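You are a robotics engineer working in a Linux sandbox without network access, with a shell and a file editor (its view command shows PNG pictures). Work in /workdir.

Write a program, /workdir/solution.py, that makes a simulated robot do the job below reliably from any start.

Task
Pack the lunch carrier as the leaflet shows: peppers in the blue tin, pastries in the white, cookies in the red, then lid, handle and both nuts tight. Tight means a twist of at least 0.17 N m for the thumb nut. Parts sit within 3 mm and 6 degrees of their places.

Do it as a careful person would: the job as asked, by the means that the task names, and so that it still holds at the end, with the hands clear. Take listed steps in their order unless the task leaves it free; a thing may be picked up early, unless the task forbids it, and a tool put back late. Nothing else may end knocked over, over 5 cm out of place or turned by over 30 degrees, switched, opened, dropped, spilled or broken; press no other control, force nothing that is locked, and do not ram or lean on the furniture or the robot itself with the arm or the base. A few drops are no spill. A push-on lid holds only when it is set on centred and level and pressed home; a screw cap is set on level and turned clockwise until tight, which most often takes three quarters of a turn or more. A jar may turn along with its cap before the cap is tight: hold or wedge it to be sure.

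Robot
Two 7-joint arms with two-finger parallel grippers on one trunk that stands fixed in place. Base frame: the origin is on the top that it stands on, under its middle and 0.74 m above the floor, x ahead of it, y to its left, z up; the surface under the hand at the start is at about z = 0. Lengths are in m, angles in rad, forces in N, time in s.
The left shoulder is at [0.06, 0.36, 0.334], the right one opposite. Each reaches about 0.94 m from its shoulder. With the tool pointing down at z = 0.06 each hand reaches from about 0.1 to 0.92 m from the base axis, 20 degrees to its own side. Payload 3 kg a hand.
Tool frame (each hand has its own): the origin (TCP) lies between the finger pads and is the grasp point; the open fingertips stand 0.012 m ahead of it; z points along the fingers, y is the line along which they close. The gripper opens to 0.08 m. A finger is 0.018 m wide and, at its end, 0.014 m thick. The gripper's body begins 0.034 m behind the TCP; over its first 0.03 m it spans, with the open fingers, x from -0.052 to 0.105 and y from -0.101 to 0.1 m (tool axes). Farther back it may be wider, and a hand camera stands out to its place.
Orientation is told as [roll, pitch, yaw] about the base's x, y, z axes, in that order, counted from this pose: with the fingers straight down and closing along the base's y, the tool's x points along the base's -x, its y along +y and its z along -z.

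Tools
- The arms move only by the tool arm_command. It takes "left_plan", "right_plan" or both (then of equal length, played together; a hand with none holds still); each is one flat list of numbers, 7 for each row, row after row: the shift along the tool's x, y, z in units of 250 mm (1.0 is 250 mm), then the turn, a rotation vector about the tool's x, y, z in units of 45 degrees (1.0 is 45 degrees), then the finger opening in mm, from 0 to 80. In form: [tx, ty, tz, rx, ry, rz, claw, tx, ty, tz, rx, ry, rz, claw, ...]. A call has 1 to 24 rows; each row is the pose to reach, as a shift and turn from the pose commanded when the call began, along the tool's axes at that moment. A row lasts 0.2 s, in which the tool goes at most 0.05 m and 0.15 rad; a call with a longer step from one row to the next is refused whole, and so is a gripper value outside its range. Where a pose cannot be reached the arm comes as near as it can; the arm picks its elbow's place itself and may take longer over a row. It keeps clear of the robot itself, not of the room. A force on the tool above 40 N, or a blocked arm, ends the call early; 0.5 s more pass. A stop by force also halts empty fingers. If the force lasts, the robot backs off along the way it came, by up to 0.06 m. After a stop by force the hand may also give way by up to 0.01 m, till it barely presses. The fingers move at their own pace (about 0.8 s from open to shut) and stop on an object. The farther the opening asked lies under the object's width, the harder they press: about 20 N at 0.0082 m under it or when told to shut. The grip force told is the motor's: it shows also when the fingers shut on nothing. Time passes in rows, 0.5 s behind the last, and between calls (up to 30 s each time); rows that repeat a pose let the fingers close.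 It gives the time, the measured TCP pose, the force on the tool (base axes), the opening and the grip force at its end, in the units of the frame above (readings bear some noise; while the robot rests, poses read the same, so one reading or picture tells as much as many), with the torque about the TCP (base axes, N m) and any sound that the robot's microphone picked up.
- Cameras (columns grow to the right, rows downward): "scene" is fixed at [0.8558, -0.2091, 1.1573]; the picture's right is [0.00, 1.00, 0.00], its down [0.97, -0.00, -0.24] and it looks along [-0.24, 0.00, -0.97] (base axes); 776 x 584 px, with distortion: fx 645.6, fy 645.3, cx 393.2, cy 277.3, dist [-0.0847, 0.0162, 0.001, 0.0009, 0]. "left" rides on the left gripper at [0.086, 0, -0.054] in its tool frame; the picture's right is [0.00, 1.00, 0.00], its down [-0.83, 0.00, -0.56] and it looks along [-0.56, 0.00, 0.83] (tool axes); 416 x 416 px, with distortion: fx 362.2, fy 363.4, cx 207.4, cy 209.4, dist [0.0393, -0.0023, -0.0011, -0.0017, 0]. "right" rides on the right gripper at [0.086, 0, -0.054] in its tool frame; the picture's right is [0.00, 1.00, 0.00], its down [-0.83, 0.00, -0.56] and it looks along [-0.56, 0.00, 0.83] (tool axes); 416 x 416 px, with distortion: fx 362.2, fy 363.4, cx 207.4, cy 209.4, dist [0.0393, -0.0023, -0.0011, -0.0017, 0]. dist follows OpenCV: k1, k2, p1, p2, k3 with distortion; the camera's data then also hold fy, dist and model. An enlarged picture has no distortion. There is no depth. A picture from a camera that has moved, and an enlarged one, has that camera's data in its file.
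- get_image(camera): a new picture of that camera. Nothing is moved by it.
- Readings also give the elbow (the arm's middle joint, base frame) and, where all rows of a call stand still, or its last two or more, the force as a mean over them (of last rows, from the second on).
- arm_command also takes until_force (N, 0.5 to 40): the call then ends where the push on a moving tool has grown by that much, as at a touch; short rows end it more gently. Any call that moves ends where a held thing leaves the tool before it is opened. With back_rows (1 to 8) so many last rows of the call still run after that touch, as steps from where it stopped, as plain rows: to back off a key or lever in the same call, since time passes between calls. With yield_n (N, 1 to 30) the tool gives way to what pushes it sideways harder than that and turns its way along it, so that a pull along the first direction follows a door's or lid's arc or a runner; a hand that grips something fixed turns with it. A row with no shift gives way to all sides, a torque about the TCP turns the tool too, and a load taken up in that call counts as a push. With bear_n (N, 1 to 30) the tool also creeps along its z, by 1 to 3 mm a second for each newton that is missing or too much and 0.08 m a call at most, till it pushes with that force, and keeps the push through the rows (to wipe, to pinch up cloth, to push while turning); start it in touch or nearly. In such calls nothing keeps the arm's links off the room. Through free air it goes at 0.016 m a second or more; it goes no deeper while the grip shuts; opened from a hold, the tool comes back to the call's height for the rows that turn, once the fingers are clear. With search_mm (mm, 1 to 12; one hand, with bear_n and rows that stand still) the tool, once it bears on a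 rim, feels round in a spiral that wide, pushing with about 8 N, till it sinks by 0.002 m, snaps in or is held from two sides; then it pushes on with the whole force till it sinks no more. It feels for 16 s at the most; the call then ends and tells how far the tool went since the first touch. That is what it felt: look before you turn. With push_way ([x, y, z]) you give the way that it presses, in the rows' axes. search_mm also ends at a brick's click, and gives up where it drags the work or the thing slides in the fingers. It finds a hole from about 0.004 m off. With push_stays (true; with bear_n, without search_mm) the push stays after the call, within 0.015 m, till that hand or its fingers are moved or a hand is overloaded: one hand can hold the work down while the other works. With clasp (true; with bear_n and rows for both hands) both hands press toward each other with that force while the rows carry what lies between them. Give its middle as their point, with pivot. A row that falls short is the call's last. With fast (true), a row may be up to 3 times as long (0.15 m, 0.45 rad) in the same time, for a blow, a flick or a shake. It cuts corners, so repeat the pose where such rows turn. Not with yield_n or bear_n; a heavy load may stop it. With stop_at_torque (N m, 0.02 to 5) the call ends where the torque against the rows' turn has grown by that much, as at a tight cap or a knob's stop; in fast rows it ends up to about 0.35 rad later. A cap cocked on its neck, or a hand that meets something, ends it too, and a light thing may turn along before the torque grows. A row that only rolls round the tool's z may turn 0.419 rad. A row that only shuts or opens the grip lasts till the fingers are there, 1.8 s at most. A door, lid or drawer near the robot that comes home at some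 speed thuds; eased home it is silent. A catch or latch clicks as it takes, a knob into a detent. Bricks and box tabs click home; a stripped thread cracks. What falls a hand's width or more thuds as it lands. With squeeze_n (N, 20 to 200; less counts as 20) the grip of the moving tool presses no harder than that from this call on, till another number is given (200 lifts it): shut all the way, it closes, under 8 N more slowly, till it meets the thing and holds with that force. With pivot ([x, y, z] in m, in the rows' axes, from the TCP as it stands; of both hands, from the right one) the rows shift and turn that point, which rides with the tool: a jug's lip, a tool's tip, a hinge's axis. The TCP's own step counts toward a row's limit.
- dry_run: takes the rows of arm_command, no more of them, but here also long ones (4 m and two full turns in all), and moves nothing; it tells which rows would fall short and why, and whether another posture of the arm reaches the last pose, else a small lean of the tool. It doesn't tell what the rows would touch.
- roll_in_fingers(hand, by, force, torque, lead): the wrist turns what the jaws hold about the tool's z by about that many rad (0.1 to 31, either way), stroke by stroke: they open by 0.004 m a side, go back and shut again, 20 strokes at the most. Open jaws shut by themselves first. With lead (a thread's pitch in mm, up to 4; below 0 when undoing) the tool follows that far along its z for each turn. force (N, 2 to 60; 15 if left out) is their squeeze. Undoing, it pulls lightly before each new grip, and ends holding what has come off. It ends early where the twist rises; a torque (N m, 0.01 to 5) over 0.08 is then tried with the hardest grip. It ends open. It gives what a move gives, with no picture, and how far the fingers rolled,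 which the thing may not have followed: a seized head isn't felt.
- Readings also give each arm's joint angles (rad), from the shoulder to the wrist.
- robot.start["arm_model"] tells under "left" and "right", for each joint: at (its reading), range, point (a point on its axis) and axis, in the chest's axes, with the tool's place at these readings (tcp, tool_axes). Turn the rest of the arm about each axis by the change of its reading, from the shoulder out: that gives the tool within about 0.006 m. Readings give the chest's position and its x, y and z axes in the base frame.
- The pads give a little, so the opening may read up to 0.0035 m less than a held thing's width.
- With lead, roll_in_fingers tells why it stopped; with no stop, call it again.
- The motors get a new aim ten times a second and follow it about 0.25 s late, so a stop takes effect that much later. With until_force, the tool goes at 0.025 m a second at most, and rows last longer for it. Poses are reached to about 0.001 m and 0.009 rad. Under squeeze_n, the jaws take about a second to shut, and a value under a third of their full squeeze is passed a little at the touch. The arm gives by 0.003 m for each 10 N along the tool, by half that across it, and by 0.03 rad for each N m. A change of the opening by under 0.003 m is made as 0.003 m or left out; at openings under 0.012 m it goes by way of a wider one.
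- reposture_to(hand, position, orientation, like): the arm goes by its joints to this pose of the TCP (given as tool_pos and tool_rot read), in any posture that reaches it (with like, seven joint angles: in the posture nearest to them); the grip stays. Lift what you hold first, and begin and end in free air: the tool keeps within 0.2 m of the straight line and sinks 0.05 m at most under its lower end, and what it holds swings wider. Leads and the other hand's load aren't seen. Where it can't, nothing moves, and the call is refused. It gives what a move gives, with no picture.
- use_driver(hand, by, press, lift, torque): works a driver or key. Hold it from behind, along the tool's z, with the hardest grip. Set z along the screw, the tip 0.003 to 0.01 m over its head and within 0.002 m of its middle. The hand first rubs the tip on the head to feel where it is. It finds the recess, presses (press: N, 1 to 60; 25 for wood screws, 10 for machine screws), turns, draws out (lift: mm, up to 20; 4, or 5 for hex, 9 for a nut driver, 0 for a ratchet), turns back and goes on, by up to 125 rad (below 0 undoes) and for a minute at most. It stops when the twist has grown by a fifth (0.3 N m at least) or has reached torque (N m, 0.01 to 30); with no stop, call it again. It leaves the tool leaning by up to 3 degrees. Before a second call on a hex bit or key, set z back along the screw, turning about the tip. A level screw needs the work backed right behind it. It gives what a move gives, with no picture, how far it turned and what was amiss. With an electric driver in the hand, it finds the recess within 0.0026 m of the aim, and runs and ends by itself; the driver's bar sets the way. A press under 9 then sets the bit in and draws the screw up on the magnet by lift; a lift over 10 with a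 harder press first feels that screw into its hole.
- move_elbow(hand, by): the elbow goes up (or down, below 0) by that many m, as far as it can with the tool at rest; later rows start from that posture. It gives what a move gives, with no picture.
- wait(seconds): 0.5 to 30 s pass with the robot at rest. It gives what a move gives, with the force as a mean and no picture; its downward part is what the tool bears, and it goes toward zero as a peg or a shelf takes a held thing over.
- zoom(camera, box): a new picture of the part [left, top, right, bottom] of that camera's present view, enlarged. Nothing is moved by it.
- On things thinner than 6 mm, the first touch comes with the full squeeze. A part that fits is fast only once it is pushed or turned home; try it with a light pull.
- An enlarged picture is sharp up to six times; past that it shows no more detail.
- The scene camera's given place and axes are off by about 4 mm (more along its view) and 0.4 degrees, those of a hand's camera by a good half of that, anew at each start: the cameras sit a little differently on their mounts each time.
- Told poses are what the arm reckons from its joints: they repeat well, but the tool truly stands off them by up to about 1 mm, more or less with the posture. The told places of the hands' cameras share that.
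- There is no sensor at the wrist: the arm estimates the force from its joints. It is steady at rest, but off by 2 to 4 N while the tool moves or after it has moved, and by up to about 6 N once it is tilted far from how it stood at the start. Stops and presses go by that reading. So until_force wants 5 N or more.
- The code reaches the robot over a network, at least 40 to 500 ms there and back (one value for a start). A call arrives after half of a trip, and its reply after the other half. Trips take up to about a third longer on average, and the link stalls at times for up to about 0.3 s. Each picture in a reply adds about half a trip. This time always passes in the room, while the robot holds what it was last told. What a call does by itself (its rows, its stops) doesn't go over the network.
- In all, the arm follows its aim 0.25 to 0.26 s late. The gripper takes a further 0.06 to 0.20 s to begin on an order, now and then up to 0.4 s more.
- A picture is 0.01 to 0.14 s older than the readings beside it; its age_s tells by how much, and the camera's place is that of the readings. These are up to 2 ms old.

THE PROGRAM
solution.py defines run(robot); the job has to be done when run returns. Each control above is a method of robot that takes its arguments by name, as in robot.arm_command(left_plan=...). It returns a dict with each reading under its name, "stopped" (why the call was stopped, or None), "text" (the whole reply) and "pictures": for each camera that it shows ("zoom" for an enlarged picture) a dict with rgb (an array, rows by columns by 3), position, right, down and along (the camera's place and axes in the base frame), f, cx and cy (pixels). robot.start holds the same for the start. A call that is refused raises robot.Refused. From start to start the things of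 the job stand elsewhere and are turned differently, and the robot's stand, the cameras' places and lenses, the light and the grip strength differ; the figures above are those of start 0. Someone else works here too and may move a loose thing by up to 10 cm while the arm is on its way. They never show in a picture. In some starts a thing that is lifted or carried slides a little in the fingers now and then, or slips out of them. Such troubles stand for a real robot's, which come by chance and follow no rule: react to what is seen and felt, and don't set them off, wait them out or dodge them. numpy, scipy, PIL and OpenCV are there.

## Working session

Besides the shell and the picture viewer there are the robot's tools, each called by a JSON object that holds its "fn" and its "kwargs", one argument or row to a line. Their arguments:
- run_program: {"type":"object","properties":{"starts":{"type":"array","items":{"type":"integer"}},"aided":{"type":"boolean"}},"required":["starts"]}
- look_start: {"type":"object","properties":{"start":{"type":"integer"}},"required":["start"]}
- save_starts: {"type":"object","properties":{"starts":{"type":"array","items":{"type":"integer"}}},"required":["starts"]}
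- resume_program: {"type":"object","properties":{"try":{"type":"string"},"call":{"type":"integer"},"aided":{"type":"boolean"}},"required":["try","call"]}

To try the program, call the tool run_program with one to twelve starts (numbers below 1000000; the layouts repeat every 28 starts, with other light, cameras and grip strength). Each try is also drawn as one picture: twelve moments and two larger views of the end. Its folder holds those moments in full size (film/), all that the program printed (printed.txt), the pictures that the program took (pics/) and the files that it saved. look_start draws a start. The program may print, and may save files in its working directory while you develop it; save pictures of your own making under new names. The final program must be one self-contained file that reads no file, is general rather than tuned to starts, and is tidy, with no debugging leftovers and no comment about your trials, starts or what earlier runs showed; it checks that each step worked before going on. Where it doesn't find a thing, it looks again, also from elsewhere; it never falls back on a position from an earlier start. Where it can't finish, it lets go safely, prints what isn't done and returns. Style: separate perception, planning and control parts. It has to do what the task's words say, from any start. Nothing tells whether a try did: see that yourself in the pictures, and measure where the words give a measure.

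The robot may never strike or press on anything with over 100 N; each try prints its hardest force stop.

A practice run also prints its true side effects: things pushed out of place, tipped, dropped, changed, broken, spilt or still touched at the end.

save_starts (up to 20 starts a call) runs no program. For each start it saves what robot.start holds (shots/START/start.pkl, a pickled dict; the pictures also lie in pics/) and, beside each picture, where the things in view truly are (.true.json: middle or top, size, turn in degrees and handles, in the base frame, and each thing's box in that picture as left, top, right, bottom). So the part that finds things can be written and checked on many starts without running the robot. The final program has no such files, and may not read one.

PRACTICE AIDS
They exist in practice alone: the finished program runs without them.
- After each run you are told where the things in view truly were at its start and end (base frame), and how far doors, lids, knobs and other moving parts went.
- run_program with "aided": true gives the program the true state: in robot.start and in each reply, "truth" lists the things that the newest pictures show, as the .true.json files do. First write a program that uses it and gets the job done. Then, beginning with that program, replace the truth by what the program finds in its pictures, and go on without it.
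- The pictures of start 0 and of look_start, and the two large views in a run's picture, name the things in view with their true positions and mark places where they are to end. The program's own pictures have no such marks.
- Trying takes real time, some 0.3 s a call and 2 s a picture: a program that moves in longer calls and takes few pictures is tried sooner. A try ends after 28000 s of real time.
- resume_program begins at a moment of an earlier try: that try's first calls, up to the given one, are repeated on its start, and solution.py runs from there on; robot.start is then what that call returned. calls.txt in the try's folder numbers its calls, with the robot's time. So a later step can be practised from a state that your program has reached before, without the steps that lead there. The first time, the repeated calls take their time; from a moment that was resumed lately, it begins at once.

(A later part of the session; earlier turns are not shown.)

```bash
cd /workdir && cat src/f_job.py; cat src/b_fit.py
```

```text
# ======================================================================================================
# The job
# ======================================================================================================

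ATTEMPTS = 4
ALLOWED_SHIFT, ALLOWED_TURN = 3 * MM, 6 * DEG
MOST_STROKES = 10


class Packer(Crew):
    """The steps of the leaflet."""

    def fetch(self, place):
        """Take up a part for a place, standing it up first if it has fallen over. Returns the arm that holds it."""
        inspected = set()
        for _ in range(8):
            spare = [body for body in self.table.loose if body.kind == place.kind]
            if not spare:
                raise Mishap(f'no {place.kind} is to be seen')
            lodged = [body for body in spare if self.table.lodges(body)]
            body = min(lodged or spare, key=lambda body: body.pose.tilt + np.linalg.norm(body.centre - self.table.frame.centre))
            if body.pose.tilt > 3 * DEG and body not in inspected and not lodged:
                self.inspect(body)
                inspected.add(body)
            grips = righting_grips(body) if body.fallen else usual_grips(body.kind)
            drop = FOOD_DROP if body.kind in FOODS and not body.fallen else 0.0
            way = self.choose(body, grips, place.poses(self.table), drop=drop)
            if not way:
                self.rearrange(body)
            elif self.pick(body, way):
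                return way.arm
        raise Mishap(f'no {place.kind} could be taken up')

    def rearrange(self, body):
        """Stand a part upright on a free spot; if the hand can't, at least move it there as it lies."""
        spots = free_spots(self.table, body, body.shape.radius + 5 * MM)[:6]
        upright = [Pose(spot, turn(Z, yaw)) for spot in spots for yaw in HEADINGS[::2]]
        way = self.choose(body, righting_grips(body) if body.fallen else cramped_grips(body), upright)
        if not way and body.fallen:
            lying = [at_rest(body.at(Pose(pose.p, pose.R @ body.pose.R)), self.table.mats).pose for pose in upright]
            way = self.choose(body, cramped_grips(body), handiest(self.arms, body, lying, self.table.bodies(but=body)))
        if not way:
            raise Mishap(f'there is no room for the hand at the {body.kind}')
        if self.pick(body, way):
            self.set_down(way.arm, way.target)

    def target(self, arm, place):
        return place.nearest(self.table, arm.transfer.target)

    def over(self, arm, place, height):
        """The tool pose that holds the load over its place, with its base at a height."""
        target = self.target(arm, place)
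        return arm.bringing(target.raised(height - target.p[2]))

    def fill(self, place):
        """Put a piece of food into the topmost tin."""
        arm, tin = self.fetch(place), self.table.top
        self.travel({arm: self.over(arm, place, HOVER), arm.other: self.posts(arm.other)[0]})
        side_view = self.watch(arm.other, (tin.centre + arm.tool.p) / 2, 0.12, 1)
        self.gauge(arm, [arm.look(), *side_view], tin)
        goal = release_pose(arm, self.target(arm, place), self.table.carrier)
        if arm.feel(goal.raised(HOVER - goal.p[2]), goal):
            raise Mishap(f'the {place.kind} met something on its way into the {tin.kind}')
        arm.let_go(arm.transfer.grip.slack)
        arm.clear_off()
        self.confirm(place, self.look_in(arm, place.poses(self.table)[0].p, tin))

    def line_up(self, arm, place):
        """Hold the load over its place, and measure how it stands to the part that it must meet."""
        self.travel({arm: self.over(arm, place, HOVER), arm.other: self.posts(arm.other)[0]})
        if place.kind == 'nut':
            views = [arm.look(), *self.watch(arm.other, arm.carried.pose.p - Z * 20 * MM, 50 * MM, 2)]
        else:
            views = self.watch(arm.other, self.table.frame.pose.p + Z * 0.155, 0.105, 2)
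        self.gauge(arm, views, place.base(self.table))

    def stack(self, place):
        """Slip a tin, the handle or a nut over the rods, or set the lid on its tin."""
        arm = self.fetch(place)
        seat = place.height(self.table)
        inside = max(place.entry(self.table) - 10 * MM, seat + 2 * MM)
        for _ in range(ATTEMPTS):
            self.line_up(arm, place)
            blocked = arm.feel(self.over(arm, place, HOVER - 4 * MM), self.over(arm, place, inside),
                               force=PUSH if place.kind == 'nut' else TOUCH)
            if not blocked and self.check_load(arm) < 4 * DEG:
                break
            arm.clear_off()
        else:
            raise Mishap(f'the {place.kind} does not go on')
        arm.feel(arm.aim.raised(seat - 4 * MM - arm.carried.pose.p[2]), force=PUSH)
        if arm.carried.pose.p[2] > seat + 4 * MM:
            raise Mishap(f'the {place.kind} sticks on its way down')
        arm.let_go(arm.transfer.grip.wide)
        arm.clear_off()
        self.confirm(place, self.watch(arm.other, place.poses(self.table)[0].p + Z * 0.01, 0.11, 2))

    def reach_nut(self, nut):
        """Bring open fingers down round a nut on its rod. Returns the arm, and its pose in the middle of a stroke."""
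        seats = [Pose((*nut.pose.p[:2], SEATS['nut'] * MM), turn(Z, self.table.frame.pose.yaw + yaw)) for yaw in (0, np.pi)]
        way = self.choose(nut, usual_grips('nut'), seats, swings=(-STROKE / 2, STROKE / 2))
        if not way:
            raise Mishap('there is no room for the hand at a nut')
        arm = way.arm
        arm.claw = way.grip.wide
        self.travel({arm: way.release.raised(40 * MM), arm.other: self.posts(arm.other)[0]})
        views = [arm.look(), *self.watch(arm.other, nut.centre, 50 * MM, 1)]
        fit_well([nut], views, [belief((2.5, 2.5, 3), 0.01)], 4 * MM, self.table.carrier)
        if nut.quality < PRESENT:
            raise Mishap('a nut is not where it was seen')
        middle = way.release.shifted((nut.pose.p - views[0].slip - way.target.p) * (1, 1, 0))
        if arm.feel(middle.raised(25 * MM), middle):
            raise Mishap('the fingers met something on their way down to a nut')
        return arm, middle

    def tighten(self, arm, middle):
        """Turn a nut that is near the handle until the fingers slip on it and it bears the twist that is asked for."""
        for _ in range(MOST_STROKES):
            if arm.stroke(middle) and arm.twist(middle) > TIGHT:
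                return
        raise Mishap('a nut does not get tight')

    def screw(self, number, tight):
        """Run a nut down its thread until it nearly touches the handle, and tighten it if asked to."""
        nut = [body for body in self.table.carrier if body.kind == 'nut'][number]
        arm, middle = self.reach_nut(nut)
        while nut.pose.p[2] > (SEATS['nut'] + 0.8) * MM:
            arm.stroke(middle)
            nut.pose = nut.pose.raised(-STROKE / (2 * np.pi) * PITCH * MM)
        if tight:
            self.tighten(arm, middle)
        arm.let_go(OFF_NUT)
        arm.clear_off()

    def confirm(self, place, views):
        """Check in some pictures that a part sits in its place, and note it as packed."""
        base = place.base(self.table)
        part, seen = Body(place.kind, place.poses(self.table)[0]), base.at(base.pose)
        scenery = [body for body in self.table.carrier if body is not base]
        fit_well([part, seen], views, [LOOSE, STANDING], 3.5 * MM, scenery)
        if seen.quality < PRESENT:
            raise Mishap('the carrier is not where it was seen')
        self.table.follow(base, seen.pose)
        shift, angle = place.error(self.table, part)
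        if part.quality * paint_match(part, views, scenery) < PRESENT or shift > ALLOWED_SHIFT or angle > ALLOWED_TURN:
            raise Mishap(f'the {place.kind} does not sit in its place')
        self.table.carrier.append(part.at(part.pose.levelled(place.height(self.table))))

    def take_stock(self):
        """Free the hands after a mishap, and find everything anew."""
        self.free_hands()
        self.survey()

    def pack(self, place, again):
        """Fill a place. On a further attempt, first see whether its part has come to rest in it, or near it."""
        self.table.loose = [body for body in self.table.loose if not self.table.lodges(body)]
        if again and sum(body.kind == place.kind for body in self.table.loose + self.table.carrier) < PARTS[place.kind]:
            spot = place.poses(self.table)[0]
            views = self.look_round(spot.p + Z * 0.02, 0.3)
            try:
                return self.confirm(place, views)
            except Mishap:
                self.table.loose += filter(None, [find_lodged(views, place.kind, spot, self.table.carrier)])
        (self.fill if place.kind in FOODS else self.stack)(place)

    def steps(self):
        """The whole job as named steps. Each is told whether it is being tried again.

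        The handle rocks on the lid's knob, so both nuts are run down before either is tightened.
        """
        steps = [(f'packing a {place.kind}', partial(self.pack, place)) for place in leaflet_order()]
        return steps + [('running the second nut down', lambda again: self.screw(1, tight=False)),
                        ('tightening the first nut', lambda again: self.screw(0, tight=True)),
                        ('tightening the second nut', lambda again: self.screw(1, tight=True))]

    def persist(self, name, step):
        """Do a step, trying again after mishaps. Returns whether it worked."""
        for attempt in range(ATTEMPTS):
            try:
                if attempt or not self.table.carrier:
                    self.take_stock()
                step(attempt > 0)
                return True
            except (Mishap, self.robot.Refused) as trouble:
                print(f'While {name}: {trouble}.')
        return False

    def retire(self):
        """Let go of everything and take both hands away from the table."""
        try:
            self.free_hands()
            self.travel({arm: arm.parking for arm in self.arms})
        except (Mishap, self.robot.Refused) as trouble:
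            print(f'While taking the hands away: {trouble}.')


def run(robot):
    packer = Packer(robot)
    steps = packer.steps()
    while steps and packer.persist(*steps[0]):
        steps.pop(0)
    packer.retire()
    print('Not done: ' + ', '.join(name for name, _ in steps) + '.' if steps else 'The carrier is packed.')
# ======================================================================================================
# Perception: pictures, and the fitting of known shapes to their edges
# ======================================================================================================

class View:
    """One picture with its camera. `blinds` are placed solids that may hide what is looked for."""

    def __init__(self, picture, mount=None, blinds=()):
        self.rgb = np.asarray(picture['rgb'])
        axes = np.c_[picture['right'], picture['down'], picture['along']]
        self.told = Pose(picture['position'], Rotation.from_matrix(axes).as_matrix())
        self.mount = mount or Pose()
        self.focal = np.array([picture['f'], picture.get('fy', picture['f'])], float)
        self.middle = np.array([picture['cx'], picture['cy']], float)
        self.lens = np.array(picture.get('dist', np.zeros(5)), float)
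        self.size = np.array(self.rgb.shape[1::-1])
        self.blinds = list(blinds)
        self.slip = np.zeros(3)
        red, green, blue = cv2.split(cv2.GaussianBlur(self.rgb.astype(np.float32), (0, 0), 0.8))
        self.tones = cv2.merge([(red + green + blue) / 3, 1.6 * (red - green), 1.6 * ((red + green) / 2 - blue)])

    @property
    def camera(self):
        return (self.told @ self.mount).shifted(self.slip)

    def project(self, points):
        local = self.camera.inverse()(np.atleast_2d(points))
        x, y = np.clip(local[:, :2] / np.maximum(local[:, 2:], 1e-3), -2, 2).T
        k1, k2, p1, p2, _ = self.lens
        r2 = x * x + y * y
        grow = 1 + k1 * r2 + k2 * r2 * r2
        bent = np.c_[x * grow + 2 * p1 * x * y + p2 * (r2 + 2 * x * x),
                     y * grow + p1 * (r2 + 2 * y * y) + 2 * p2 * x * y]
        return bent * self.focal + self.middle

    def rays(self, pixels):
        matrix = np.array([[self.focal[0], 0, self.middle[0]], [0, self.focal[1], self.middle[1]], [0, 0, 1]])
        flat = cv2.undistortPoints(np.array(pixels, float).reshape(-1, 1, 2), matrix, self.lens)[:, 0]
        return unit(np.c_[flat, np.ones(len(flat))] @ self.camera.R.T)

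    def on_plane(self, pixels, z):
        rays, eye = self.rays(pixels), self.camera.p
        return eye + rays * (z - eye[2]) / np.minimum(rays[:, 2:], -1e-3)

    def scale(self, point):
        """Pixels per metre at a point."""
        return self.focal[0] / max((point - self.camera.p) @ self.camera.R[:, 2], 0.02)

    @cached_property
    def free_area(self):
        """A mask of the picture without its border and its blinds."""
        mask = np.pad(np.ones(self.size[::-1] - 6, np.uint8), 3)
        for solid, pose, _ in self.blinds:
            if self.camera.inverse()(pose(solid.points))[:, 2].min() > 0.01:
                hull = cv2.convexHull(self.project(pose(solid.points)).astype(np.int32))
                cv2.fillConvexPoly(mask, hull, 0)
        return cv2.erode(mask, np.ones((9, 9)))

    def inside(self, pixels, border=3):
        return ((pixels > border) & (pixels < self.size - 1 - border)).all(1)

    def sees(self, points, blinds=()):
        """Which points lie in the picture and are not hidden."""
        points = np.atleast_2d(points)
        seen, eye = self.inside(self.project(points)), self.camera.p
        for solid, pose, margin in itertools.chain(self.blinds, blinds):
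            back = pose.inverse()
            seen &= ~solid.hides(back(points), back(eye), margin)
        return seen


def sample(image, pixels):
    pixels = np.asarray(pixels, np.float32)
    return cv2.remap(image, pixels[..., 0], pixels[..., 1], cv2.INTER_LINEAR, borderMode=cv2.BORDER_REPLICATE)


def blinds_of(bodies, margin=0.7 * MM):
    return [(solid, body.pose, margin) for body in bodies for solid in body.shape.solids]


def outline(view, points):
    """Evenly spaced points on the outline of a convex piece, with the outline's direction."""
    pixels = view.project(points)
    order = cv2.convexHull(pixels.astype(np.float32), returnPoints=False)[:, 0]
    order = np.append(order, order[0])
    run = np.r_[0, np.cumsum(np.linalg.norm(np.diff(pixels[order], axis=0), axis=1))]
    count = int(np.clip(run[-1] / 4, 12, 110))
    stations = (np.arange(count) + 0.5) * run[-1] / count
    leg = np.clip(np.searchsorted(run, stations) - 1, 0, len(order) - 2)
    share = ((stations - run[leg]) / np.maximum(run[leg + 1] - run[leg], 1e-9))[:, None]
    start, end = points[order[leg]], points[order[leg + 1]]
    return start + share * (end - start), unit(end - start)


def contours(view, body, blinds=()):
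    """The visible contour points of a body and their normals in the picture."""
    solids = body.shape.solids
    curves = [outline(view, body.pose(solid.points)) for solid in solids if solid.drawn]
    curves += [(body.pose(points), tangents @ body.pose.R.T) for points, tangents in body.shape.edges]
    points, tangents = (np.vstack(part) for part in zip(*curves))
    lifted = points + unit(view.camera.p - points) * 2.5 * MM
    seen = view.sees(lifted, [(solid, body.pose, -0.35 * MM) for solid in solids] + list(blinds))
    points, tangents = points[seen], tangents[seen]
    run = unit(view.project(points + tangents * 1e-4) - view.project(points))
    return points, np.c_[run[:, 1], -run[:, 0]]


def edge_peaks(view, pixels, normals, reach):
    """Along each normal, the offsets and strengths (0 to 1) of the clearest edges within reach."""
    step = max(1.0, reach / 16)
    offsets = np.arange(-reach - 2 * step, reach + 2.01 * step, step)
    along = np.c_[-normals[:, 1], normals[:, 0]][:, None]
    spots = pixels[:, None] + offsets[None, :, None] * normals[:, None]
    profile = sum(sample(view.tones, spots + side * 1.5 * along) for side in (-1, 0, 1)) / 3
    slope = np.linalg.norm(profile[:, 2:] - profile[:, :-2], axis=2) / (profile[:, 1:-1, 0] + 50)
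    before, here, after = slope[:, :-2], slope[:, 1:-1], slope[:, 2:]
    strength = np.where((here >= before) & (here > after), here ** 2 / (here ** 2 + 0.11 ** 2), 0)
    fine = 0.5 * (before - after) / np.minimum(before - 2 * here + after, -1e-9)
    best = np.argsort(-strength * np.exp(-0.5 * (offsets[2:-2] / reach) ** 2), axis=1)[:, :4]
    rows = np.arange(len(pixels))[:, None]
    return offsets[2:-2][best] + step * np.clip(fine[rows, best], -1, 1), strength[rows, best]


def belief(shifts, turns, axes=np.eye(3)):
    """How firmly a pose is known, from its spreads in millimetres and degrees along and about some axes."""
    spreads = np.broadcast_to(shifts, 3) * MM, np.broadcast_to(turns, 3) * DEG
    return block_diag(*(axes @ np.diag(spread ** -2.0) @ axes.T for spread in spreads))


LOOSE = belief(5, 10)
RESTING = belief((20, 20, 0.02), (0.01, 0.01, 20))  # flat on its support, anywhere
STANDING = belief((2.5, 2.5, 0.02), (0.01, 0.01, 1.5))  # flat on its support, about where it was last seen
MOUNTED, FIXED = belief(2, 0.3), belief(1e-4, 1e-5)
PRESENT, CERTAIN = 0.38, 0.5  # the least quality of a fit that counts: for an expected pose, and for any pose
EDGE_NOISE = 2.0  # pixels; neighbouring samples share their errors, so this is set high


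def fit(bodies, views, beliefs, reach=4 * MM, scenery=(), calibrate=False, nudge=()):
    """Move the bodies until their contours lie on the pictures' edges. Returns the merit of the outcome.

    `beliefs` tells for each body how firmly its present pose is known. Each view may slip off its told place a little;
    with `calibrate`, the mount of the camera that took them is fitted too. `nudge` offsets the start of the search.
    Each body's quality is set to the share of its contour that found an edge.
    """
    starts = [Pose(body.centre, body.pose.R) for body in bodies]
    first_view, first_mount = 6 * len(bodies), 6 * len(bodies) + 3 * len(views)
    slip = (0.4 if calibrate else 1.2) * MM
    prior = block_diag(*beliefs, np.eye(3 * len(views)) / slip ** 2, MOUNTED if calibrate else FIXED)

    def offsets():
        moves = [np.r_[body.centre - start.p, turn_vector(body.pose.R @ start.R.T)] for body, start in zip(bodies, starts)]
        mount = np.r_[views[0].mount.p, turn_vector(views[0].mount.R)] * calibrate
        return np.concatenate(moves + [view.slip for view in views] + [mount])

    def move(change):
        for b, body in enumerate(bodies):
            rotation = turn(change[6 * b + 3:6 * b + 6]) @ body.pose.R
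            body.pose = Pose(body.centre + change[6 * b:6 * b + 3] - rotation @ body.shape.centre, rotation)
        for v, view in enumerate(views):
            view.slip = view.slip + change[first_view + 3 * v:first_view + 3 * v + 3]
            if calibrate:
                view.mount = view.mount @ Pose(change[first_mount:first_mount + 3], turn(change[first_mount + 3:]))

    move(np.r_[nudge, np.zeros(len(prior) - len(nudge))] - offsets() * (np.arange(len(prior)) >= first_view))
    for narrowing in (1.0, 0.5, 0.25, 0.1):
        marks = []
        for (b, body), (v, view) in itertools.product(enumerate(bodies), enumerate(views)):
            others = blinds_of([other for other in (*bodies, *scenery) if other is not body])
            points, normals = contours(view, body, others)
            if len(points) > 5:
                span = max(3.0, reach * narrowing * view.scale(body.centre))
                pixels = view.project(points)
                peaks, strengths = edge_peaks(view, pixels, normals, span)
                targets = (pixels * normals).sum(1)[:, None] + peaks
                marks.append((b, v, body.pose.inverse()(points), normals, targets, strengths, span))
        for tightening in (0.6, 0.45, 0.33):
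            normal_matrix, pull, support = prior.copy(), -prior @ offsets(), np.zeros((len(bodies), 2))
            for b, v, local, normals, targets, strengths, span in marks:
                body, view = bodies[b], views[v]
                points, camera = body.pose(local), view.camera
                misses = targets - (view.project(points) * normals).sum(1)[:, None]
                likely = strengths * np.exp(-0.5 * (misses / (span * tightening)) ** 2)
                miss = (likely * misses).sum(1) / (likely.sum(1) + 1e-9)
                weight = likely.sum(1) / (likely.sum(1) + 0.25) / max(EDGE_NOISE, span * tightening) ** 2
                seen = camera.inverse()(points)
                slope = np.c_[normals, -(normals * seen[:, :2]).sum(1) / seen[:, 2]] * view.focal[0] / seen[:, 2:]
                world = slope @ camera.R.T
                jacobian = np.c_[world, np.cross(points - body.centre, world), -world, -slope, -np.cross(seen, slope)]
                if body.shape.round:
                    jacobian[:, 3:6] -= np.outer(jacobian[:, 3:6] @ body.pose.R[:, 2], body.pose.R[:, 2])
                slots = np.r_[6 * b + np.arange(6), first_view + 3 * v + np.arange(3), first_mount + np.arange(6)]
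                normal_matrix[np.ix_(slots, slots)] += jacobian.T @ (jacobian * weight[:, None])
                pull[slots] += jacobian.T @ (weight * miss)
                tolerance = max(1.2, 0.4 * MM * view.scale(body.centre))
                support[b] += (strengths * np.exp(-0.5 * (misses / tolerance) ** 2)).max(1).sum(), len(points)
            move(np.linalg.solve(normal_matrix, pull))
    for body, (found, sought) in zip(bodies, support):
        body.quality = found / max(sought, 25)
    return sum(body.quality for body in bodies) - 0.003 * offsets() @ prior @ offsets()


def fit_well(bodies, views, beliefs, reach=4 * MM, scenery=(), calibrate=False):
    """Fit from several starts and keep the best outcome, since a contour may lock on to a neighbouring edge."""
    poses, nudges = [body.pose for body in bodies], [()]
    for b, (body, firmness) in enumerate(zip(bodies, beliefs)):
        for block, step in ((np.s_[:3], 4 * MM), (np.s_[3:], 5 * DEG))[:1 if body.shape.round else 2]:
            values, axes = np.linalg.eigh(firmness[block, block])
            nudges += [np.r_[np.zeros(6 * b + (block.start or 0)), side * step * axis]
                       for value, axis in zip(values, axes.T) if value ** -0.5 > 0.39 * step for side in SIDES]

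    def merit(nudge):
        for body, pose in zip(bodies, poses):
            body.pose = pose
        return fit(bodies, views, beliefs, reach, scenery, calibrate, nudge)

    merit(max(nudges, key=merit))
```

```bash
cd /workdir && ls runs/ | tail -30; ls runs/025_start13 | head -30; ls runs/025_start13/pics | head -20; cat dev/det.py; cat dev/t7.py; cat dev/wrap.py
```

```text
016_start10
017_start10
018_start0
018_start10
018_start20
018_start26
019_start10
020_start26
021_start10
022_start0
022_start10
022_start13
022_start22
023_start22
024_start11
024_start12
024_start14
024_start15
024_start16
024_start2
024_start3
024_start4
024_start5
024_start6
024_start7
024_start9
025_start11
025_start13
025_start14
025_start22
calls.txt
film
film.png
fit001_calibrate.jpg
fit001_calibrate.pkl
fit002_calibrate.jpg
fit002_calibrate.pkl
fit003_pick.jpg
fit003_pick.pkl
fit004_holds.jpg
fit004_holds.pkl
fit005_gauge.jpg
fit005_gauge.pkl
fit006_holds.jpg
fit006_holds.pkl
fit007_confirm.jpg
fit007_confirm.pkl
fit008_pick.jpg
fit008_pick.pkl
fit009_holds.jpg
fit009_holds.pkl
fit010_gauge.jpg
fit010_gauge.pkl
fit011_confirm.jpg
fit011_confirm.pkl
fit012_pick.jpg
fit012_pick.pkl
fit013_holds.jpg
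fit013_holds.pkl
fit014_gauge.jpg
000_left.json
000_left.png
000_right.json
000_right.png
000_scene.json
000_scene.png
002_left.json
002_left.png
003_right.json
003_right.png
006_left.json
006_left.png
007_right.json
007_right.png
009_left.json
009_left.png
010_right.json
010_right.png
014_zoom.json
014_zoom.png
"""state01.txt -> v/detN.pkl, and compare with the truth"""
import sys, pickle, json, glob, numpy as np
exec(''.join(open(f).read() for f in sorted(glob.glob('/workdir/src/[a-c]_*.py'))))
NAMES = {'carrier frame': 'frame', 'blue food tin': 'blue tin', 'white food tin': 'white tin', 'red food tin': 'red tin', 'stuffed pepper': 'pepper', 'coiled pastry': 'pastry', 'syrup cookie': 'cookie', 'carrier lid': 'lid', 'carrier handle': 'handle'}
for run in sys.argv[1:]:
    s = int(run.split('start')[1]) % 28
    st = eval(open(f'{run}/state01.txt').read().replace('np.float64', ''))
    pickle.dump({k: [(t[0], np.array(t[1]), np.array(t[2])) for t in v] for k, v in st['table'].items()}, open(f'/workdir/v/det{s}.pkl', 'wb'))
    bodies = [Body(t[0], Pose(t[1], t[2])) for v in st['table'].values() for t in v]
    T = json.load(open(glob.glob(f'/workdir/shots/{s}/pics/*scene.true.json')[0])); T = T if isinstance(T, list) else T.get('things', T)
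    out = []
    for t in T:
        k = NAMES.get(t['name'])
        if not k: continue
        c = [b for b in bodies if b.kind == k]
        if not c: out.append(f'{k} MISSING'); continue
        mid = lambda b: b.pose((b.shape.skin.min(0) + b.shape.skin.max(0)) / 2)
        b = min(c, key=lambda b: np.linalg.norm(mid(b) - t['centre'])); e = np.linalg.norm((mid(b) - t['centre'])[:2]) / MM
        dy = 0 if b.shape.round or b.fallen else wrap(b.pose.yaw / DEG - t['yaw'], 180)
        if e > 2.5 or abs(dy) > 2.5 or abs(b.pose.tilt / DEG - t['tilt']) > 5: out.append(f"{k} err {e:.1f} yaw {dy:.1f} tilt {b.pose.tilt / DEG:.0f}/{t['tilt']}")
    print(s, len(bodies), 'nuts', [(int(b.pose.p[0] / MM), int(b.pose.p[1] / MM), int(b.pose.tilt / DEG)) for b in bodies if b.kind == 'nut'], '; '.join(out))
from lib import *
KIND = {'carrier frame':'frame','blue food tin':'blue tin','white food tin':'white tin','red food tin':'red tin','stuffed pepper':'pepper','coiled pastry':'pastry','syrup cookie':'cookie','carrier lid':'lid','carrier handle':'handle','thumb nut':'nut'}
COUNTS={'frame':1,'blue tin':1,'white tin':1,'red tin':1,'lid':1,'handle':1,'pepper':4,'pastry':2,'cookie':4,'nut':2}
ims=[]
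for s in sys.argv[1:]:
    d=f'runs/013_start{s}'; V=survey_views(d); t0=time.process_time()
    fx=find(V,[(Body(k,Pose()),1) for k in FIXTURES]); t1=time.process_time()
    mats=[b for b in fx if 'mat' in b.kind]
    B=find(V,[(Body(k,Pose()),n) for k,n in COUNTS.items()],mats); t2=time.process_time()
    print('start',s,f'{t1-t0:.1f} {t2-t1:.1f}s',[f'{b.kind[:4]} {b.pose.p[:2].round(3)} {b.pose.yaw/DEG:.0f} q{b.quality:.2f}' if b.kind=='leaflet' else f'{b.quality:.2f}' for b in fx])
    line=[]
    for t in survey_truth(d):
        k=KIND[t['name']]; c=np.array(t['centre'])
        def mid(b):
            P=np.vstack([b.shape.skin,[[0,0,0]]]); return b.pose((P.min(0)+P.max(0))/2)
        cand=[b for b in B if b.kind==k]
        if not cand: line.append(f'{k} MISSING'); continue
        b=min(cand,key=lambda b:np.linalg.norm(mid(b)-c)); e=np.linalg.norm(mid(b)-c)/MM
        dy=0 if b.shape.round or t['tilt']>50 else wrap(b.pose.yaw/DEG-t['yaw'],180)
        bad=e>6 or abs(dy)>4 or abs(b.pose.tilt/DEG-t['tilt'])>8
        line.append(f"{'!!' if bad else ''}{k[:4]} {e:.0f}/q{b.quality*100:.0f}"+(f" y{dy:.0f}" if abs(dy)>2 else '')+(f" t{b.pose.tilt/DEG:.0f}({t['tilt']})" if t['tilt']>2 or b.pose.tilt>3*DEG else ''))
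    print('   ',', '.join(l for l in line if '!!' in l or 'MISS' in l or int(l.split('/q')[1][:2])<52)); print('    nuts',[f'z{b.pose.p[2]/MM:.0f} t{b.pose.tilt/DEG:.0f} q{b.quality:.2f}' for b in B if b.kind=='nut'])
    ims.append(draw(V[0],B+fx,1))
mont(ims,4,'v/m.png',0.9)


# ---------------------------------------------------------------- development wrapper
import base64, pickle, time, sys, traceback
np.set_printoptions(precision=2, suppress=True, linewidth=200)
CALLS, CLOCK, SHOT, LAST = [0], [0.0], [0], []
def fmt(b): return f"{b.kind} p={np.round(b.pose.p*1000,2)} yaw={b.pose.yaw/DEG:.1f} tilt={b.pose.tilt/DEG:.1f} q={b.quality:.2f}"
LOG, TRUTH, JOINTS = open('log.txt', 'w'), open('truth.txt', 'w'), open('joints.txt', 'w')
def log(*a): print(f'[{CALLS[0]:4d} {CLOCK[0]:6.1f}]', *a, file=LOG, flush=True)
def say(*a): log(*a); print(f'[{CALLS[0]} {CLOCK[0]:.0f}]', *a)
def draw(view, bodies, scenery=(), k=2):
    im = cv2.resize(np.ascontiguousarray(view.rgb[:, :, ::-1]), None, fx=k, fy=k, interpolation=cv2.INTER_CUBIC)
    for b in bodies:
        P, N = contours(view, b, blinds_of([o for o in (*bodies, *scenery) if o is not b]))
        for u in (view.project(P) if len(P) else ()):
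            cv2.circle(im, tuple(np.round(((u + 0.5) * k - 0.5) * 16).astype(int)), 14, (0, 255, 0), -1, cv2.LINE_AA, 4)
    return im
class Spy:
    def __init__(self, robot, start): self._r, self.start, self.Refused = robot, start, robot.Refused
    def __getattr__(self, name):
        def call(**kw):
            r = getattr(self._r, name)(**kw)
            CALLS[0] += 1; CLOCK[0] = r.get('time_s', CLOCK[0])
            if name in ('get_image', 'zoom') and r.get('truth'):
                print(CALLS[0], kw.get('camera'), repr([(t['name'], t.get('centre'), t.get('yaw'), t.get('tilt'), t.get('foot_top_z'), {k: v for k, v in t.items() if k not in ('name', 'centre', 'yaw', 'tilt', 'foot_top_z', 'size', 'box')}) for t in r['truth']]), file=TRUTH, flush=True)
            if 'left_joint angles' in r: print(CALLS[0], r['left_joint angles'], r['right_joint angles'], file=JOINTS, flush=True)
            if name == 'dry_run':
                if 'fall short' in r['text']: log('   dry', list(kw), r['text'][:160].replace('\n', ' '))
            elif name == 'move_elbow': log('    elbow', kw['hand'], np.array(r[kw['hand'] + '_joint angles']), r['stopped'] or '', [l for l in r['text'].splitlines() if 'leant' in l] or '')
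            elif name not in ('get_image', 'zoom'):
                sides = LAST[:] = [s for s in ('left', 'right') if f'{s}_plan' in kw or kw.get('hand') == s] or LAST
                extra = [l for l in r['text'].splitlines() if not l.startswith(('left_', 'right_', 'chest', 'time')) and 'joints allow' not in l]
                log('   ', name[:3], {k: len(v) // 7 if 'plan' in k else v for k, v in kw.items()},
                    *[f"{s[0]} {np.array(r[s + '_tool_pos']) * 1000} h{r[s + '_tool_rot'][2] / DEG:.1f} F{np.array(r[s + '_ft_force'])} Tz{r[s + '_ft_torque'][2]} w{r[s + '_gripper_width'] * 1000:.1f}/{r[s + '_gripper_force']}" for s in sides],
                    (r['stopped'] or '')[-110:], ' '.join(extra)[:200] if not r['stopped'] or len(extra) > 1 else '')
            return r
        return call
def plain(b): return (b.kind, b.pose.p.tolist(), b.pose.R.tolist())
def unplain(t): return Body(t[0], Pose(t[1], t[2]))
def plainview(v):
    return dict(png=cv2.imencode('.png', np.ascontiguousarray(v.rgb))[1], told=(v.told.p, v.told.R), mount=(v.mount.p, v.mount.R), focal=v.focal, middle=v.middle, lens=v.lens,
                blinds=[((FINGER + HAND).index(s), p.p, p.R, m) for s, p, m in v.blinds])
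def shown(caller, before, bodies, views, scenery, extra='', **dump):
    SHOT[0] += 1
    log(f' fit{SHOT[0]:03d}', caller, '|', ' | '.join(f'{fmt(b)} d={(b.centre - a.centre) / MM} r={turn_vector(b.pose.R @ a.pose.R.T) / DEG}' for a, b in zip(before, bodies)),
        'slips', [np.round(v.slip / MM, 1).tolist() for v in views], extra)
    cv2.imwrite(f'fit{SHOT[0]:03d}_{caller}.jpg', np.hstack([cv2.resize(draw(v, bodies, scenery), (832, 832)) for v in views]), [cv2.IMWRITE_JPEG_QUALITY, 88])
    pickle.dump(dict(dump, bodies=[plain(b) for b in before], after=[plain(b) for b in bodies], views=[plainview(v) for v in views], scenery=[plain(b) for b in scenery]), open(f'fit{SHOT[0]:03d}_{caller}.pkl', 'wb'))
_fit_well, _refit = fit_well, refit
def fit_well(bodies, views, beliefs, reach=4 * MM, scenery=(), calibrate=False):
    before, t = [b.at(b.pose) for b in bodies], time.process_time()
    _fit_well(bodies, views, beliefs, reach, scenery, calibrate)
    extra = f'paint {paint_match(bodies[0], views, scenery):.2f} cpu {time.process_time() - t:.1f}' + (f' mount {views[0].mount.p / MM} {turn_vector(views[0].mount.R) / DEG}' if calibrate else '')
    shown(sys._getframe(1).f_code.co_name, before, bodies, views, scenery, extra, beliefs=beliefs, reach=reach)
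def refit(body, views, mats, scenery=(), reach=6 * MM):
    out = _refit(body, views, mats, scenery, reach)
    if sys._getframe(1).f_code.co_name == 'pick': shown('pick', [body], [out], views, scenery, mats=mats and [plain(b) for b in mats])
    return out
def traced(cls, name, describe=lambda *a: ''):
    inner = getattr(cls, name)
    def outer(self, *a, **k):
        log(name, *[x.kind if hasattr(x, 'kind') else x.side if hasattr(x, 'side') else '' for x in a])
        t = time.process_time()
        try: out = inner(self, *a, **k)
        except Mishap as m:
            if not getattr(m, 'told', 0): log('MISHAP in', name, m); m.told = 1
            raise
        text = describe(self, out, *a)
        if text: log(name, '->', text, f'cpu {time.process_time() - t:.1f}')
        return out
    setattr(cls, name, outer)
def way_text(self, w, *a):
    if not w: return 'none'
    return f'{w.arm.side} pick {w.pick.p / MM} h{heading_of(w.pick) / DEG:.0f} lean {angle_between(w.pick.R[:, 2], -Z) / DEG:.0f} release {w.release.p / MM} h{heading_of(w.release) / DEG:.0f} lean {angle_between(w.release.R[:, 2], -Z) / DEG:.0f} gripcost {w.grip.cost}'
traced(Crew, 'choose', way_text)
traced(Crew, 'survey', lambda self, out: '\n' + '\n'.join(fmt(b) for b in self.table.bodies()))
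traced(Crew, 'inspect', lambda self, out, body: fmt(body))
traced(Crew, 'pick', lambda self, out, *a: str(out))
traced(Crew, 'set_down')
traced(Crew, 'gauge', lambda self, out, arm, *a: f'load in tool {arm.load.pose.p / MM} nominal {arm.transfer.grip.pose.inverse().p / MM} rot {turn_vector(arm.load.pose.R @ arm.transfer.grip.pose.R) / DEG}')
traced(Packer, 'confirm', lambda self, out, place, *a: f'rel {place.base(self.table).pose.inverse()(self.table.carrier[-1].pose.p) / MM} want {place.spot} error {place.error(self.table, self.table.carrier[-1])[0] / MM:.1f} mm {place.error(self.table, self.table.carrier[-1])[1] / DEG:.1f} deg')
for _n in ('fetch', 'rearrange', 'fill', 'stack', 'tighten', 'screw', 'take_stock', 'retire'):
    if hasattr(Packer, _n): traced(Packer, _n)
_play = play
def play(routes, **options):
    plans = {arm: arm.plan(route[:ROWS_PER_CALL]) for arm, route in routes.items()}
    ends = {arm: ([p for p in route[:ROWS_PER_CALL] if isinstance(p, Pose)] or [None])[-1] for arm, route in routes.items()}
    stopped = _play(routes, **options)
    for arm, end in ends.items():
        if end and not stopped and not arm.is_at(end, 4 * MM, 2 * DEG):
            log('STALL', arm.side, 'want', end.p / MM, f'h{heading_of(end) / DEG:.0f}', 'gap', arm.tool.gap(end)[0] / MM, arm.tool.gap(end)[1] / DEG, arm.joints, arm.other.joints,
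                arm.robot.dry_run(**{f'{arm.side}_plan': np.ravel(arm.plan(straight(arm.aim, end)[:24])).tolist()})['text'][:400])
    return stopped
traced(Arm, 'twist', lambda self, out, *a: f'{out:.2f}')
def checkpoint(self):
    st = self.left.robot.start
    state = dict(calls=CALLS[0], shot=SHOT[0], table={k: [plain(b) for b in getattr(self.table, k)] for k in ('fixtures', 'loose', 'carrier')},
                 arms={a.side: (a.mount.p.tolist(), a.mount.R.tolist(), float(a.claw)) for a in self.arms},
                 start={'chest position': list(st['chest position']), 'arm_model': st['arm_model'],
                        'lens': {s: {k: st['pictures'][s][k] for k in ('f', 'cx', 'cy')} for s in ('left', 'right')}})
    open(f'state{INDEX[0]:02d}.txt', 'w').write(repr(dict(state, index=INDEX[0])))
_persist, _steps, INDEX = Packer.persist, Packer.steps, [0]
def persist(self, name, step):
    if not self.table.carrier:
        try: self.take_stock()
        except Mishap as m: log('first survey failed', m)
    INDEX[0] += 1
    if self.table.carrier and not any(a.load for a in self.arms): checkpoint(self)
    log('=====', INDEX[0], name)
    if INDEX[0] >= STOP_AT: raise SystemExit
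    done = _persist(self, name, step)
    log('done' if done else 'FAILED', name)
    return done
Packer.persist = persist
_run = run
def run(robot):
    start = dict(robot.start)
    if STATE:
        if 'left_joint angles' not in start: start = dict(robot.wait(seconds=0.5)); STATE['calls'] += 1
        CALLS[0], SHOT[0] = STATE['calls'], STATE['shot']
        start.update({k: v for k, v in STATE['start'].items() if k != 'lens'})
        start['pictures'] = {s: dict(v, rgb=np.zeros((416, 416, 3))) for s, v in STATE['start']['lens'].items()}
        def steps(self):
            for k, v in STATE['table'].items(): setattr(self.table, k, [unplain(t) for t in v])
            for a in self.arms:
                p, R, a.claw = STATE['arms'][a.side]; a.mount = Pose(p, R)
            INDEX[0] = STATE.get('index', len(self.table.carrier)) - 1
            return _steps(self)[INDEX[0]:]
        Packer.steps = steps
    try: _run(Spy(robot, start))
    except SystemExit: say('stopped as asked')
    except Exception: log(traceback.format_exc()); print(traceback.format_exc()[-300:])
    say('end')
```

```bash
cd /workdir && cat dev/mock.py; cat dev/mocks.sh; cat dev/mont.py; cat dev/ed.py; cat dev/lg.sh; ls v | head -80
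```

```text
"""kinematic mock with min-norm IK: python3 dev/mock.py start"""
import sys, pickle, os, json, glob
sys.path.insert(0, '/workdir/dev'); import fk as FK
os.makedirs(f'/tmp/mock/{sys.argv[1]}', exist_ok=True); os.chdir(f'/tmp/mock/{sys.argv[1]}')
src = ''.join(open(f).read() for f in sorted(glob.glob('/workdir/src/[a-z]_*.py')))
exec(compile(src, 'all', 'exec'))
s = sys.argv[1]
DET = pickle.load(open(f'/workdir/v/det{s}.pkl', 'rb'))
def fit(bodies, views, *a, **k):
    for b in bodies: b.quality = 0.9
def fit_well(bodies, *a, **k): fit(bodies, None)
def paint_match(*a): return 1.0
TABLE = []
def _lc(self, views):
    if not self.carrier:
        for k, v in DET.items(): setattr(self, k, [Body(t[0], Pose(t[1], t[2])) for t in v])
        TABLE.append(self)
    return True
Table.locate_carrier = _lc; Table.locate_parts = lambda self, v: True
Crew.inspect = lambda self, body: self.look_round(body.centre, 0.24 + body.shape.radius)
Arm.stroke = lambda self, m, f=Arm.stroke: (f(self, m), 1)[1]
Arm.twist = lambda self, m: 1
STOP_AT, STATE = int(sys.argv[2]) if len(sys.argv) > 2 else 99, None
exec(compile(open('/workdir/dev/wrap.py').read().replace("cv2.imwrite(", "0 and (").replace("pickle.dump(", "0 and ("), 'wrap', 'exec'))
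MODEL = {k: {n: np.array(v, float) for n, v in FK.S['arm_model'][k].items()} for k in ('left', 'right')}
RANGE = MODEL['left']['range']
def rod(axis, a):
    K = np.array([[0, -axis[2], axis[1]], [axis[2], 0, -axis[0]], [-axis[1], axis[0], 0]]) / np.linalg.norm(axis)
    return np.eye(3) + np.sin(a) * K + (1 - np.cos(a)) * K @ K
def fk(side, q):
    m = MODEL[side]; R, p = np.eye(3), np.array([0, 0, 0.334]); pts, axes = [], []
    for i in range(7):
        pts.append(R @ m['point'][i] + p); axes.append(R @ m['axis'][i])
        r = rod(m['axis'][i], q[i] - m['at'][i]); p = p + R @ (m['point'][i] - r @ m['point'][i]); R = R @ r
    return np.array(pts), np.array(axes), Pose(R @ m['tcp'] + p, Rotation.from_matrix(R @ m['tool_axes'].T).as_matrix())
def follow(side, q, pose, null=None):
    for it in range(12):
        pts, ax, t = fk(side, q)
        e = np.r_[pose.p - t.p, turn_vector(pose.R @ t.R.T)]
        if np.abs(e).max() < 1e-4 and (it or null is None): break
        J = np.vstack([np.cross(ax, t.p - pts).T, ax.T]); W = np.ones(7)
        for _ in range(3):
            Jp = (J * W).T @ np.linalg.inv((J * W) @ J.T + 1e-4 * np.eye(6)); dq = Jp @ e
            if null is not None and not it: dq = dq + (np.eye(7) - Jp @ J) @ null
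            dq *= min(1, 0.12 / np.abs(dq).max())
            over = (q + dq < RANGE[:, 0]) | (q + dq > RANGE[:, 1])
            if not over.any(): break
            W[over] = 0
        q = np.clip(q + dq, RANGE[:, 0], RANGE[:, 1])
    return q, np.abs(e).max() < 3e-3
BALL = np.vstack([LINK_BALL])
def links(side, q):
    p, a, t = fk(side, q)
    m = [np.linspace(p[0], p[2], 6)[1:], p[3] + np.outer((-.055, 0, .055), a[3]), np.linspace(p[4], p[4] + 0.384 * a[4] * (1 if side == 'left' else -1), 8), p[4] + np.outer((-.032, .032), a[5])]
    return (np.vstack(m)[:, None] + BALL).reshape(-1, 3)
STATS = dict(elbow=0, hinge=0, link=1, hand=1, repost=0)
class Robot:
    class Refused(Exception): pass
    def __init__(self):
        self.start = pickle.load(open(f'/workdir/shots/{s}/start.pkl', 'rb'))
        self.t = 0; self.w = dict(left=0.08, right=0.08)
        self.q = {k: np.array(self.start[f'{k}_joint angles']) for k in self.w}
        self.pose = {k: Pose(self.start[f'{k}_tool_pos'], DOWN) for k in self.w}
        self.tall = None
    def reply(self):
        r = dict(self.start, time_s=self.t, stopped=None, text='')
        for k in self.w:
            r[f'{k}_tool_pos'] = self.pose[k].p; r[f'{k}_tool_rot'] = Rotation.from_matrix(self.pose[k].R @ DOWN).as_euler('xyz'); r[f'{k}_gripper_width'] = max(self.w[k], 0.004); r[f'{k}_gripper_force'] = 20 * (self.w[k] == 0)
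            r[f'{k}_joint angles'] = self.q[k].round(3).tolist()
        return r
    def arm_command(self, **kw):
        tall = Terrain([Body(t[0], Pose(t[1], t[2])) for t in DET['fixtures'] if t[0] == 'leaflet'] + (TABLE[0].carrier if TABLE else []), 6 * MM)
        for k in self.w:
            if f'{k}_plan' in kw:
                rows = np.array(kw[f'{k}_plan']).reshape(-1, 7); assert len(rows) <= 24
                base = last = self.pose[k]; worst = 1; short = 0; hand = 1
                for row in rows:
                    new = base @ Pose(row[:3] * 0.25, turn(row[3:6], 45 * DEG)); d, a = last.gap(new); last = new
                    assert d <= 0.05 and a <= 0.15 or d < 0.002 and a < 0.419, (d, a)
                    self.q[k], ok = follow(k, self.q[k], new); self.w[k] = row[6] * MM
                    self.pose[k] = new if ok else fk(k, self.q[k])[2]; short += not ok
                    worst = min(worst, tall.gap(links(k, self.q[k])))
                    if new.p[0] < 0.42 and new.p[1] > -0.15: hand = min(hand, tall.gap(self.pose[k](hand_skin(0.04)[::3]) ))
                    STATS['hinge'] = max(STATS['hinge'], abs(np.sin(self.q[k][1]) * np.sin(self.q[k][2])))
                STATS['link'] = min(STATS['link'], worst)
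                if worst < 0.005: print(f'[{CALLS[0]}] LINK', k, round(worst / MM), self.q[k], new.p)
                if hand < 0 and np.linalg.norm((new.p - TABLE[0].frame.pose.p)[:2]) > 0.1: print(f'[{CALLS[0]}] HAND', k, round(hand / MM), new.p)
                if short: print(f'[{CALLS[0]}] SHORT', k, short, self.q[k], new.p)
                self.t += (0.5 + 0.2 * len(rows)) / (('left_plan' in kw) + ('right_plan' in kw))
                if kw.get('until_force'): self.t += base.gap(new)[0] / 0.025
        d = np.linalg.norm(self.pose['left'].p - self.pose['right'].p)
        if d < 0.2: print(f'[{CALLS[0]}] CLOSE', d)
        return self.reply()
    def move_elbow(self, hand, by):
        q = self.q[hand]; STATS['elbow'] += 1; self.t += 1.2
        for _ in range(8):
            tries = [follow(hand, q, self.pose[hand], np.eye(7)[2] * d) for d in (-0.1, 0.1)]
            q = max([q] + [t for t, ok in tries if ok], key=lambda t: fk(hand, t)[0][3][2])
        self.q[hand] = q
        return self.reply()
    def reposture_to(self, hand, position, orientation, like):
        self.q[hand] = np.array(like); STATS['repost'] += 1; self.t += 6
        return self.reply()
    def dry_run(self, **kw):
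        (name, rows), = kw.items(); k = name[:-5]; q = self.q[k]; last = self.pose[k]
        for n, row in enumerate(np.reshape(rows, (-1, 7))):
            new = self.pose[k] @ Pose(row[:3] * 0.25, turn(row[3:6], 45 * DEG))
            for share in (0.33, 0.67, 1): q, ok = follow(k, q, last.toward(new, share))
            last = new
            if not ok: return dict(text=f'fall short row {n} {q} {new.p}')
        return dict(text='ok')
    def get_image(self, camera): return dict(self.reply(), pictures=self.start['pictures'])
    def zoom(self, camera, box): return dict(self.reply(), pictures={'zoom': self.start['pictures'][camera]})
    def wait(self, seconds): return self.reply()
t0 = time.process_time(); run(Robot()); print('start', s, 'cpu', round(time.process_time() - t0), {k: round(float(v), 3) for k, v in STATS.items()})
#!/bin/bash
# mocks.sh stop starts...
export OMP_NUM_THREADS=1 OPENBLAS_NUM_THREADS=1
stop=$1; shift
printf '%s\n' "$@" | xargs -P 2 -I{} sh -c "timeout 250 python3 /workdir/dev/mock.py {} $stop > /tmp/m{}.txt 2>&1"
for s in "$@"; do echo "-- $s: $(grep -c '] rearrange' /tmp/mock/$s/log.txt) rearr, $(grep -c ' dry ' /tmp/mock/$s/log.txt) dry"; grep -v "is packed" /tmp/m$s.txt | head -12 | cut -c1-200; done
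import sys,cv2,numpy as np
def mont(files,cols,out,scale=1.0):
    ims=[cv2.imread(f) if isinstance(f,str) else f for f in files]
    ims=[cv2.resize(i,None,fx=scale,fy=scale,interpolation=cv2.INTER_AREA if scale<1 else cv2.INTER_CUBIC) for i in ims]
    h=max(i.shape[0] for i in ims); w=max(i.shape[1] for i in ims)
    rows=(len(ims)+cols-1)//cols
    M=np.zeros((rows*h,cols*w,3),np.uint8)
    for k,i in enumerate(ims):
        M[k//cols*h:k//cols*h+i.shape[0],k%cols*w:k%cols*w+i.shape[1]]=i
    cv2.imwrite(out,M)
if __name__=='__main__':
    mont(sys.argv[4:],int(sys.argv[2]),sys.argv[1],float(sys.argv[3]))
A, B, C, D, E, F = [f'/workdir/src/{n}.py' for n in ('a_geometry', 'b_fit', 'c_find', 'd_plan', 'e_control', 'f_job')]
def sub(path, old, new):
    s = open(path).read()
    assert s.count(old) == 1, (path, old, s.count(old))
    open(path, 'w').write(s.replace(old, new))
def between(path, first, last, new):
    s = open(path).read()
    assert s.count(first) == 1, (path, first, s.count(first))
    a = s.index(first); b = s.index(last, a) if last else len(s)
    open(path, 'w').write(s[:a] + new + s[b:])
#!/bin/bash
# lg.sh run first last [width]
awk -v a=$2 -v b=$3 '{ if (match($0,/^\[ *[0-9]+/)) { n=substr($0,2,RLENGTH-1)+0; if (n>=a && n<=b) print } }' /workdir/runs/$1/log.txt | grep -vE "\] (choose [a-z]|fetch|stack [a-z]|fill [a-z]|pick [a-z]|gauge (left|right)|confirm [a-z])" | sed "s/left_plan/L/; s/right_plan/R/; s/stop_at_torque/T/; s/until_force/U/; s/squeeze_n/sq/; s/'//g; s/  */ /g; s/the commanded pose.*//" | cut -c1-${4:-200}
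a.png
a.txt
b.png
b.txt
cell3.png
cell5.png
cell7.png
det0.pkl
det1.pkl
det10.pkl
det11.pkl
det12.pkl
det13.pkl
det14.pkl
det15.pkl
det16.pkl
det2.pkl
det20.pkl
det22.pkl
det25.pkl
det26.pkl
det3.pkl
det4.pkl
det5.pkl
det6.pkl
det7.pkl
det8.pkl
det9.pkl
leaf.png
leaf2.png
leafrect.png
leafrect0.png
leafrect1.png
leafrect2.png
leafrect3.png
m.png
m0.png
m1.png
m2.png
m3.png
mock0.txt
mock1.txt
mock10.txt
mock22.txt
mock25.txt
mock8.txt
swivel.png
```

```bash
cd /workdir && cat dev/lib.py; python3 dev/mont.py v/m.png 3 1.0 runs/025_start13/pics/002_left.png runs/025_start13/pics/006_left.png runs/025_start13/pics/009_left.png runs/025_start13/pics/003_right.png runs/025_start13/pics/007_right.png runs/025_start13/pics/010_right.png; for d in runs/02[2345]_start*; do echo -n "$d "; grep -m1 "^leaflet" $d/log.txt || echo; done
```

```text
import glob, json, sys, time, pickle, os
sys.path.insert(0,'/workdir/dev')
from mont import mont
for _f in sorted(glob.glob('/workdir/src/[a-z]_*.py')):
    exec(compile(open(_f).read(), _f, 'exec'))
np.set_printoptions(precision=4, suppress=True, linewidth=170)
def loadpic(f):
    d = json.load(open(f[:-4] + '.json')); d['rgb'] = cv2.imread(f)[:, :, ::-1].copy(); return d
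def tool_of(view): return view.told @ CAMERA.inverse()
def loadview(f, mount=None, opening=0.08):
    v = View(loadpic(f), mount)
    if opening is not None: v.blinds = [(s, p, 1.5*MM) for s, p in hand_pieces(tool_of(v), opening)[:4]]
    return v
def draw(view, bodies, k=2, scenery=(), col=(0,255,0)):
    im = cv2.resize(np.ascontiguousarray(view.rgb[:, :, ::-1]), None, fx=k, fy=k, interpolation=cv2.INTER_CUBIC)
    for b in bodies:
        P, N = contours(view, b, blinds_of([o for o in (*bodies, *scenery) if o is not b]))
        if len(P):
            for u in view.project(P):
                cv2.circle(im, tuple(np.round(((u + 0.5) * k - 0.5) * 16).astype(int)), 16, col, -1, cv2.LINE_AA, 4)
    return im
def fmt(b): return f"{b.kind} p={np.round(b.pose.p*1000,2)} yaw={b.pose.yaw/DEG:.2f} tilt={b.pose.tilt/DEG:.1f} q={b.quality:.2f}"
def survey_views(d):
    fs = [f for f in sorted(glob.glob(d + '/pics/*.png')) if '000_' not in f][:6]
    return [loadview(f) for f in fs]
def survey_truth(d):
    T = {}
    for l in json.load(open(d + '/truth.json')):
        for t in l: T[(t['name'], round(t['centre'][0], 2), round(t['centre'][1], 2))] = t
    return list(T.values())
def unplain(t): return Body(t[0], Pose(t[1], t[2]))
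def loadfit(f):
    d = pickle.load(open(f, 'rb')); V = []
    for v in d['views']:
        R = v['told'][1]
        V.append(View(dict(rgb=cv2.imdecode(v['png'], 1), position=v['told'][0], right=R[:, 0], down=R[:, 1], along=R[:, 2], f=v['focal'][0], fy=v['focal'][1], cx=v['middle'][0], cy=v['middle'][1], dist=v['lens']),
                      Pose(*v['mount']), [((FINGER + HAND)[i], Pose(p, R), m) for i, p, R, m in v['blinds']]))
    d['views'] = V
    for k in ('bodies', 'after', 'scenery', 'mats'):
        if d.get(k): d[k] = [unplain(t) for t in d[k]]
    return d
runs/022_start0 leaflet p=[325.02  95.89   0.  ] yaw=-3.8 tilt=0.0 q=0.71
runs/022_start10 leaflet p=[319.53 177.63   0.  ] yaw=-3.1 tilt=0.0 q=0.62
runs/022_start13 leaflet p=[302.14  77.24   0.  ] yaw=5.8 tilt=0.0 q=0.54
runs/022_start22 leaflet p=[318.1   99.47   0.  ] yaw=-0.9 tilt=0.0 q=0.68
runs/023_start22 
runs/024_start11 leaflet p=[290.15  80.02   0.  ] yaw=3.4 tilt=0.0 q=0.77
runs/024_start12 leaflet p=[304.04  92.72   0.  ] yaw=4.9 tilt=0.0 q=0.67
runs/024_start14 leaflet p=[298.09  63.     0.  ] yaw=-0.7 tilt=0.0 q=0.73
runs/024_start15 leaflet p=[318.14  62.41   0.  ] yaw=-0.2 tilt=0.0 q=0.73
runs/024_start16 leaflet p=[343.24 132.98   0.  ] yaw=-2.9 tilt=0.0 q=0.73
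runs/024_start2 leaflet p=[311.44  54.15   0.  ] yaw=-9.4 tilt=0.0 q=0.77
runs/024_start3 leaflet p=[308.85  88.47   0.  ] yaw=-2.1 tilt=0.0 q=0.69
runs/024_start4 leaflet p=[297.82  63.22   0.  ] yaw=-0.8 tilt=0.0 q=0.74
runs/024_start5 leaflet p=[304.7  -19.31   0.  ] yaw=-9.4 tilt=0.0 q=0.56
runs/024_start6 leaflet p=[317.31 101.15   0.  ] yaw=-2.5 tilt=0.0 q=0.66
runs/024_start7 leaflet p=[297.41  74.56   0.  ] yaw=9.8 tilt=0.0 q=0.69
runs/024_start9 leaflet p=[316.39  93.14   0.  ] yaw=-0.3 tilt=0.0 q=0.67
runs/025_start11 leaflet p=[290.11  80.13   0.  ] yaw=3.4 tilt=0.0 q=0.75
runs/025_start13 leaflet p=[ 353.16 -658.08    0.  ] yaw=0.1 tilt=0.0 q=0.55
runs/025_start14 leaflet p=[298.09  63.29   0.  ] yaw=-0.7 tilt=0.0 q=0.74
runs/025_start22 leaflet p=[317.97  99.59   0.  ] yaw=-0.9 tilt=0.0 q=0.68grep: runs/023_start22/log.txt: No such file or directory
```

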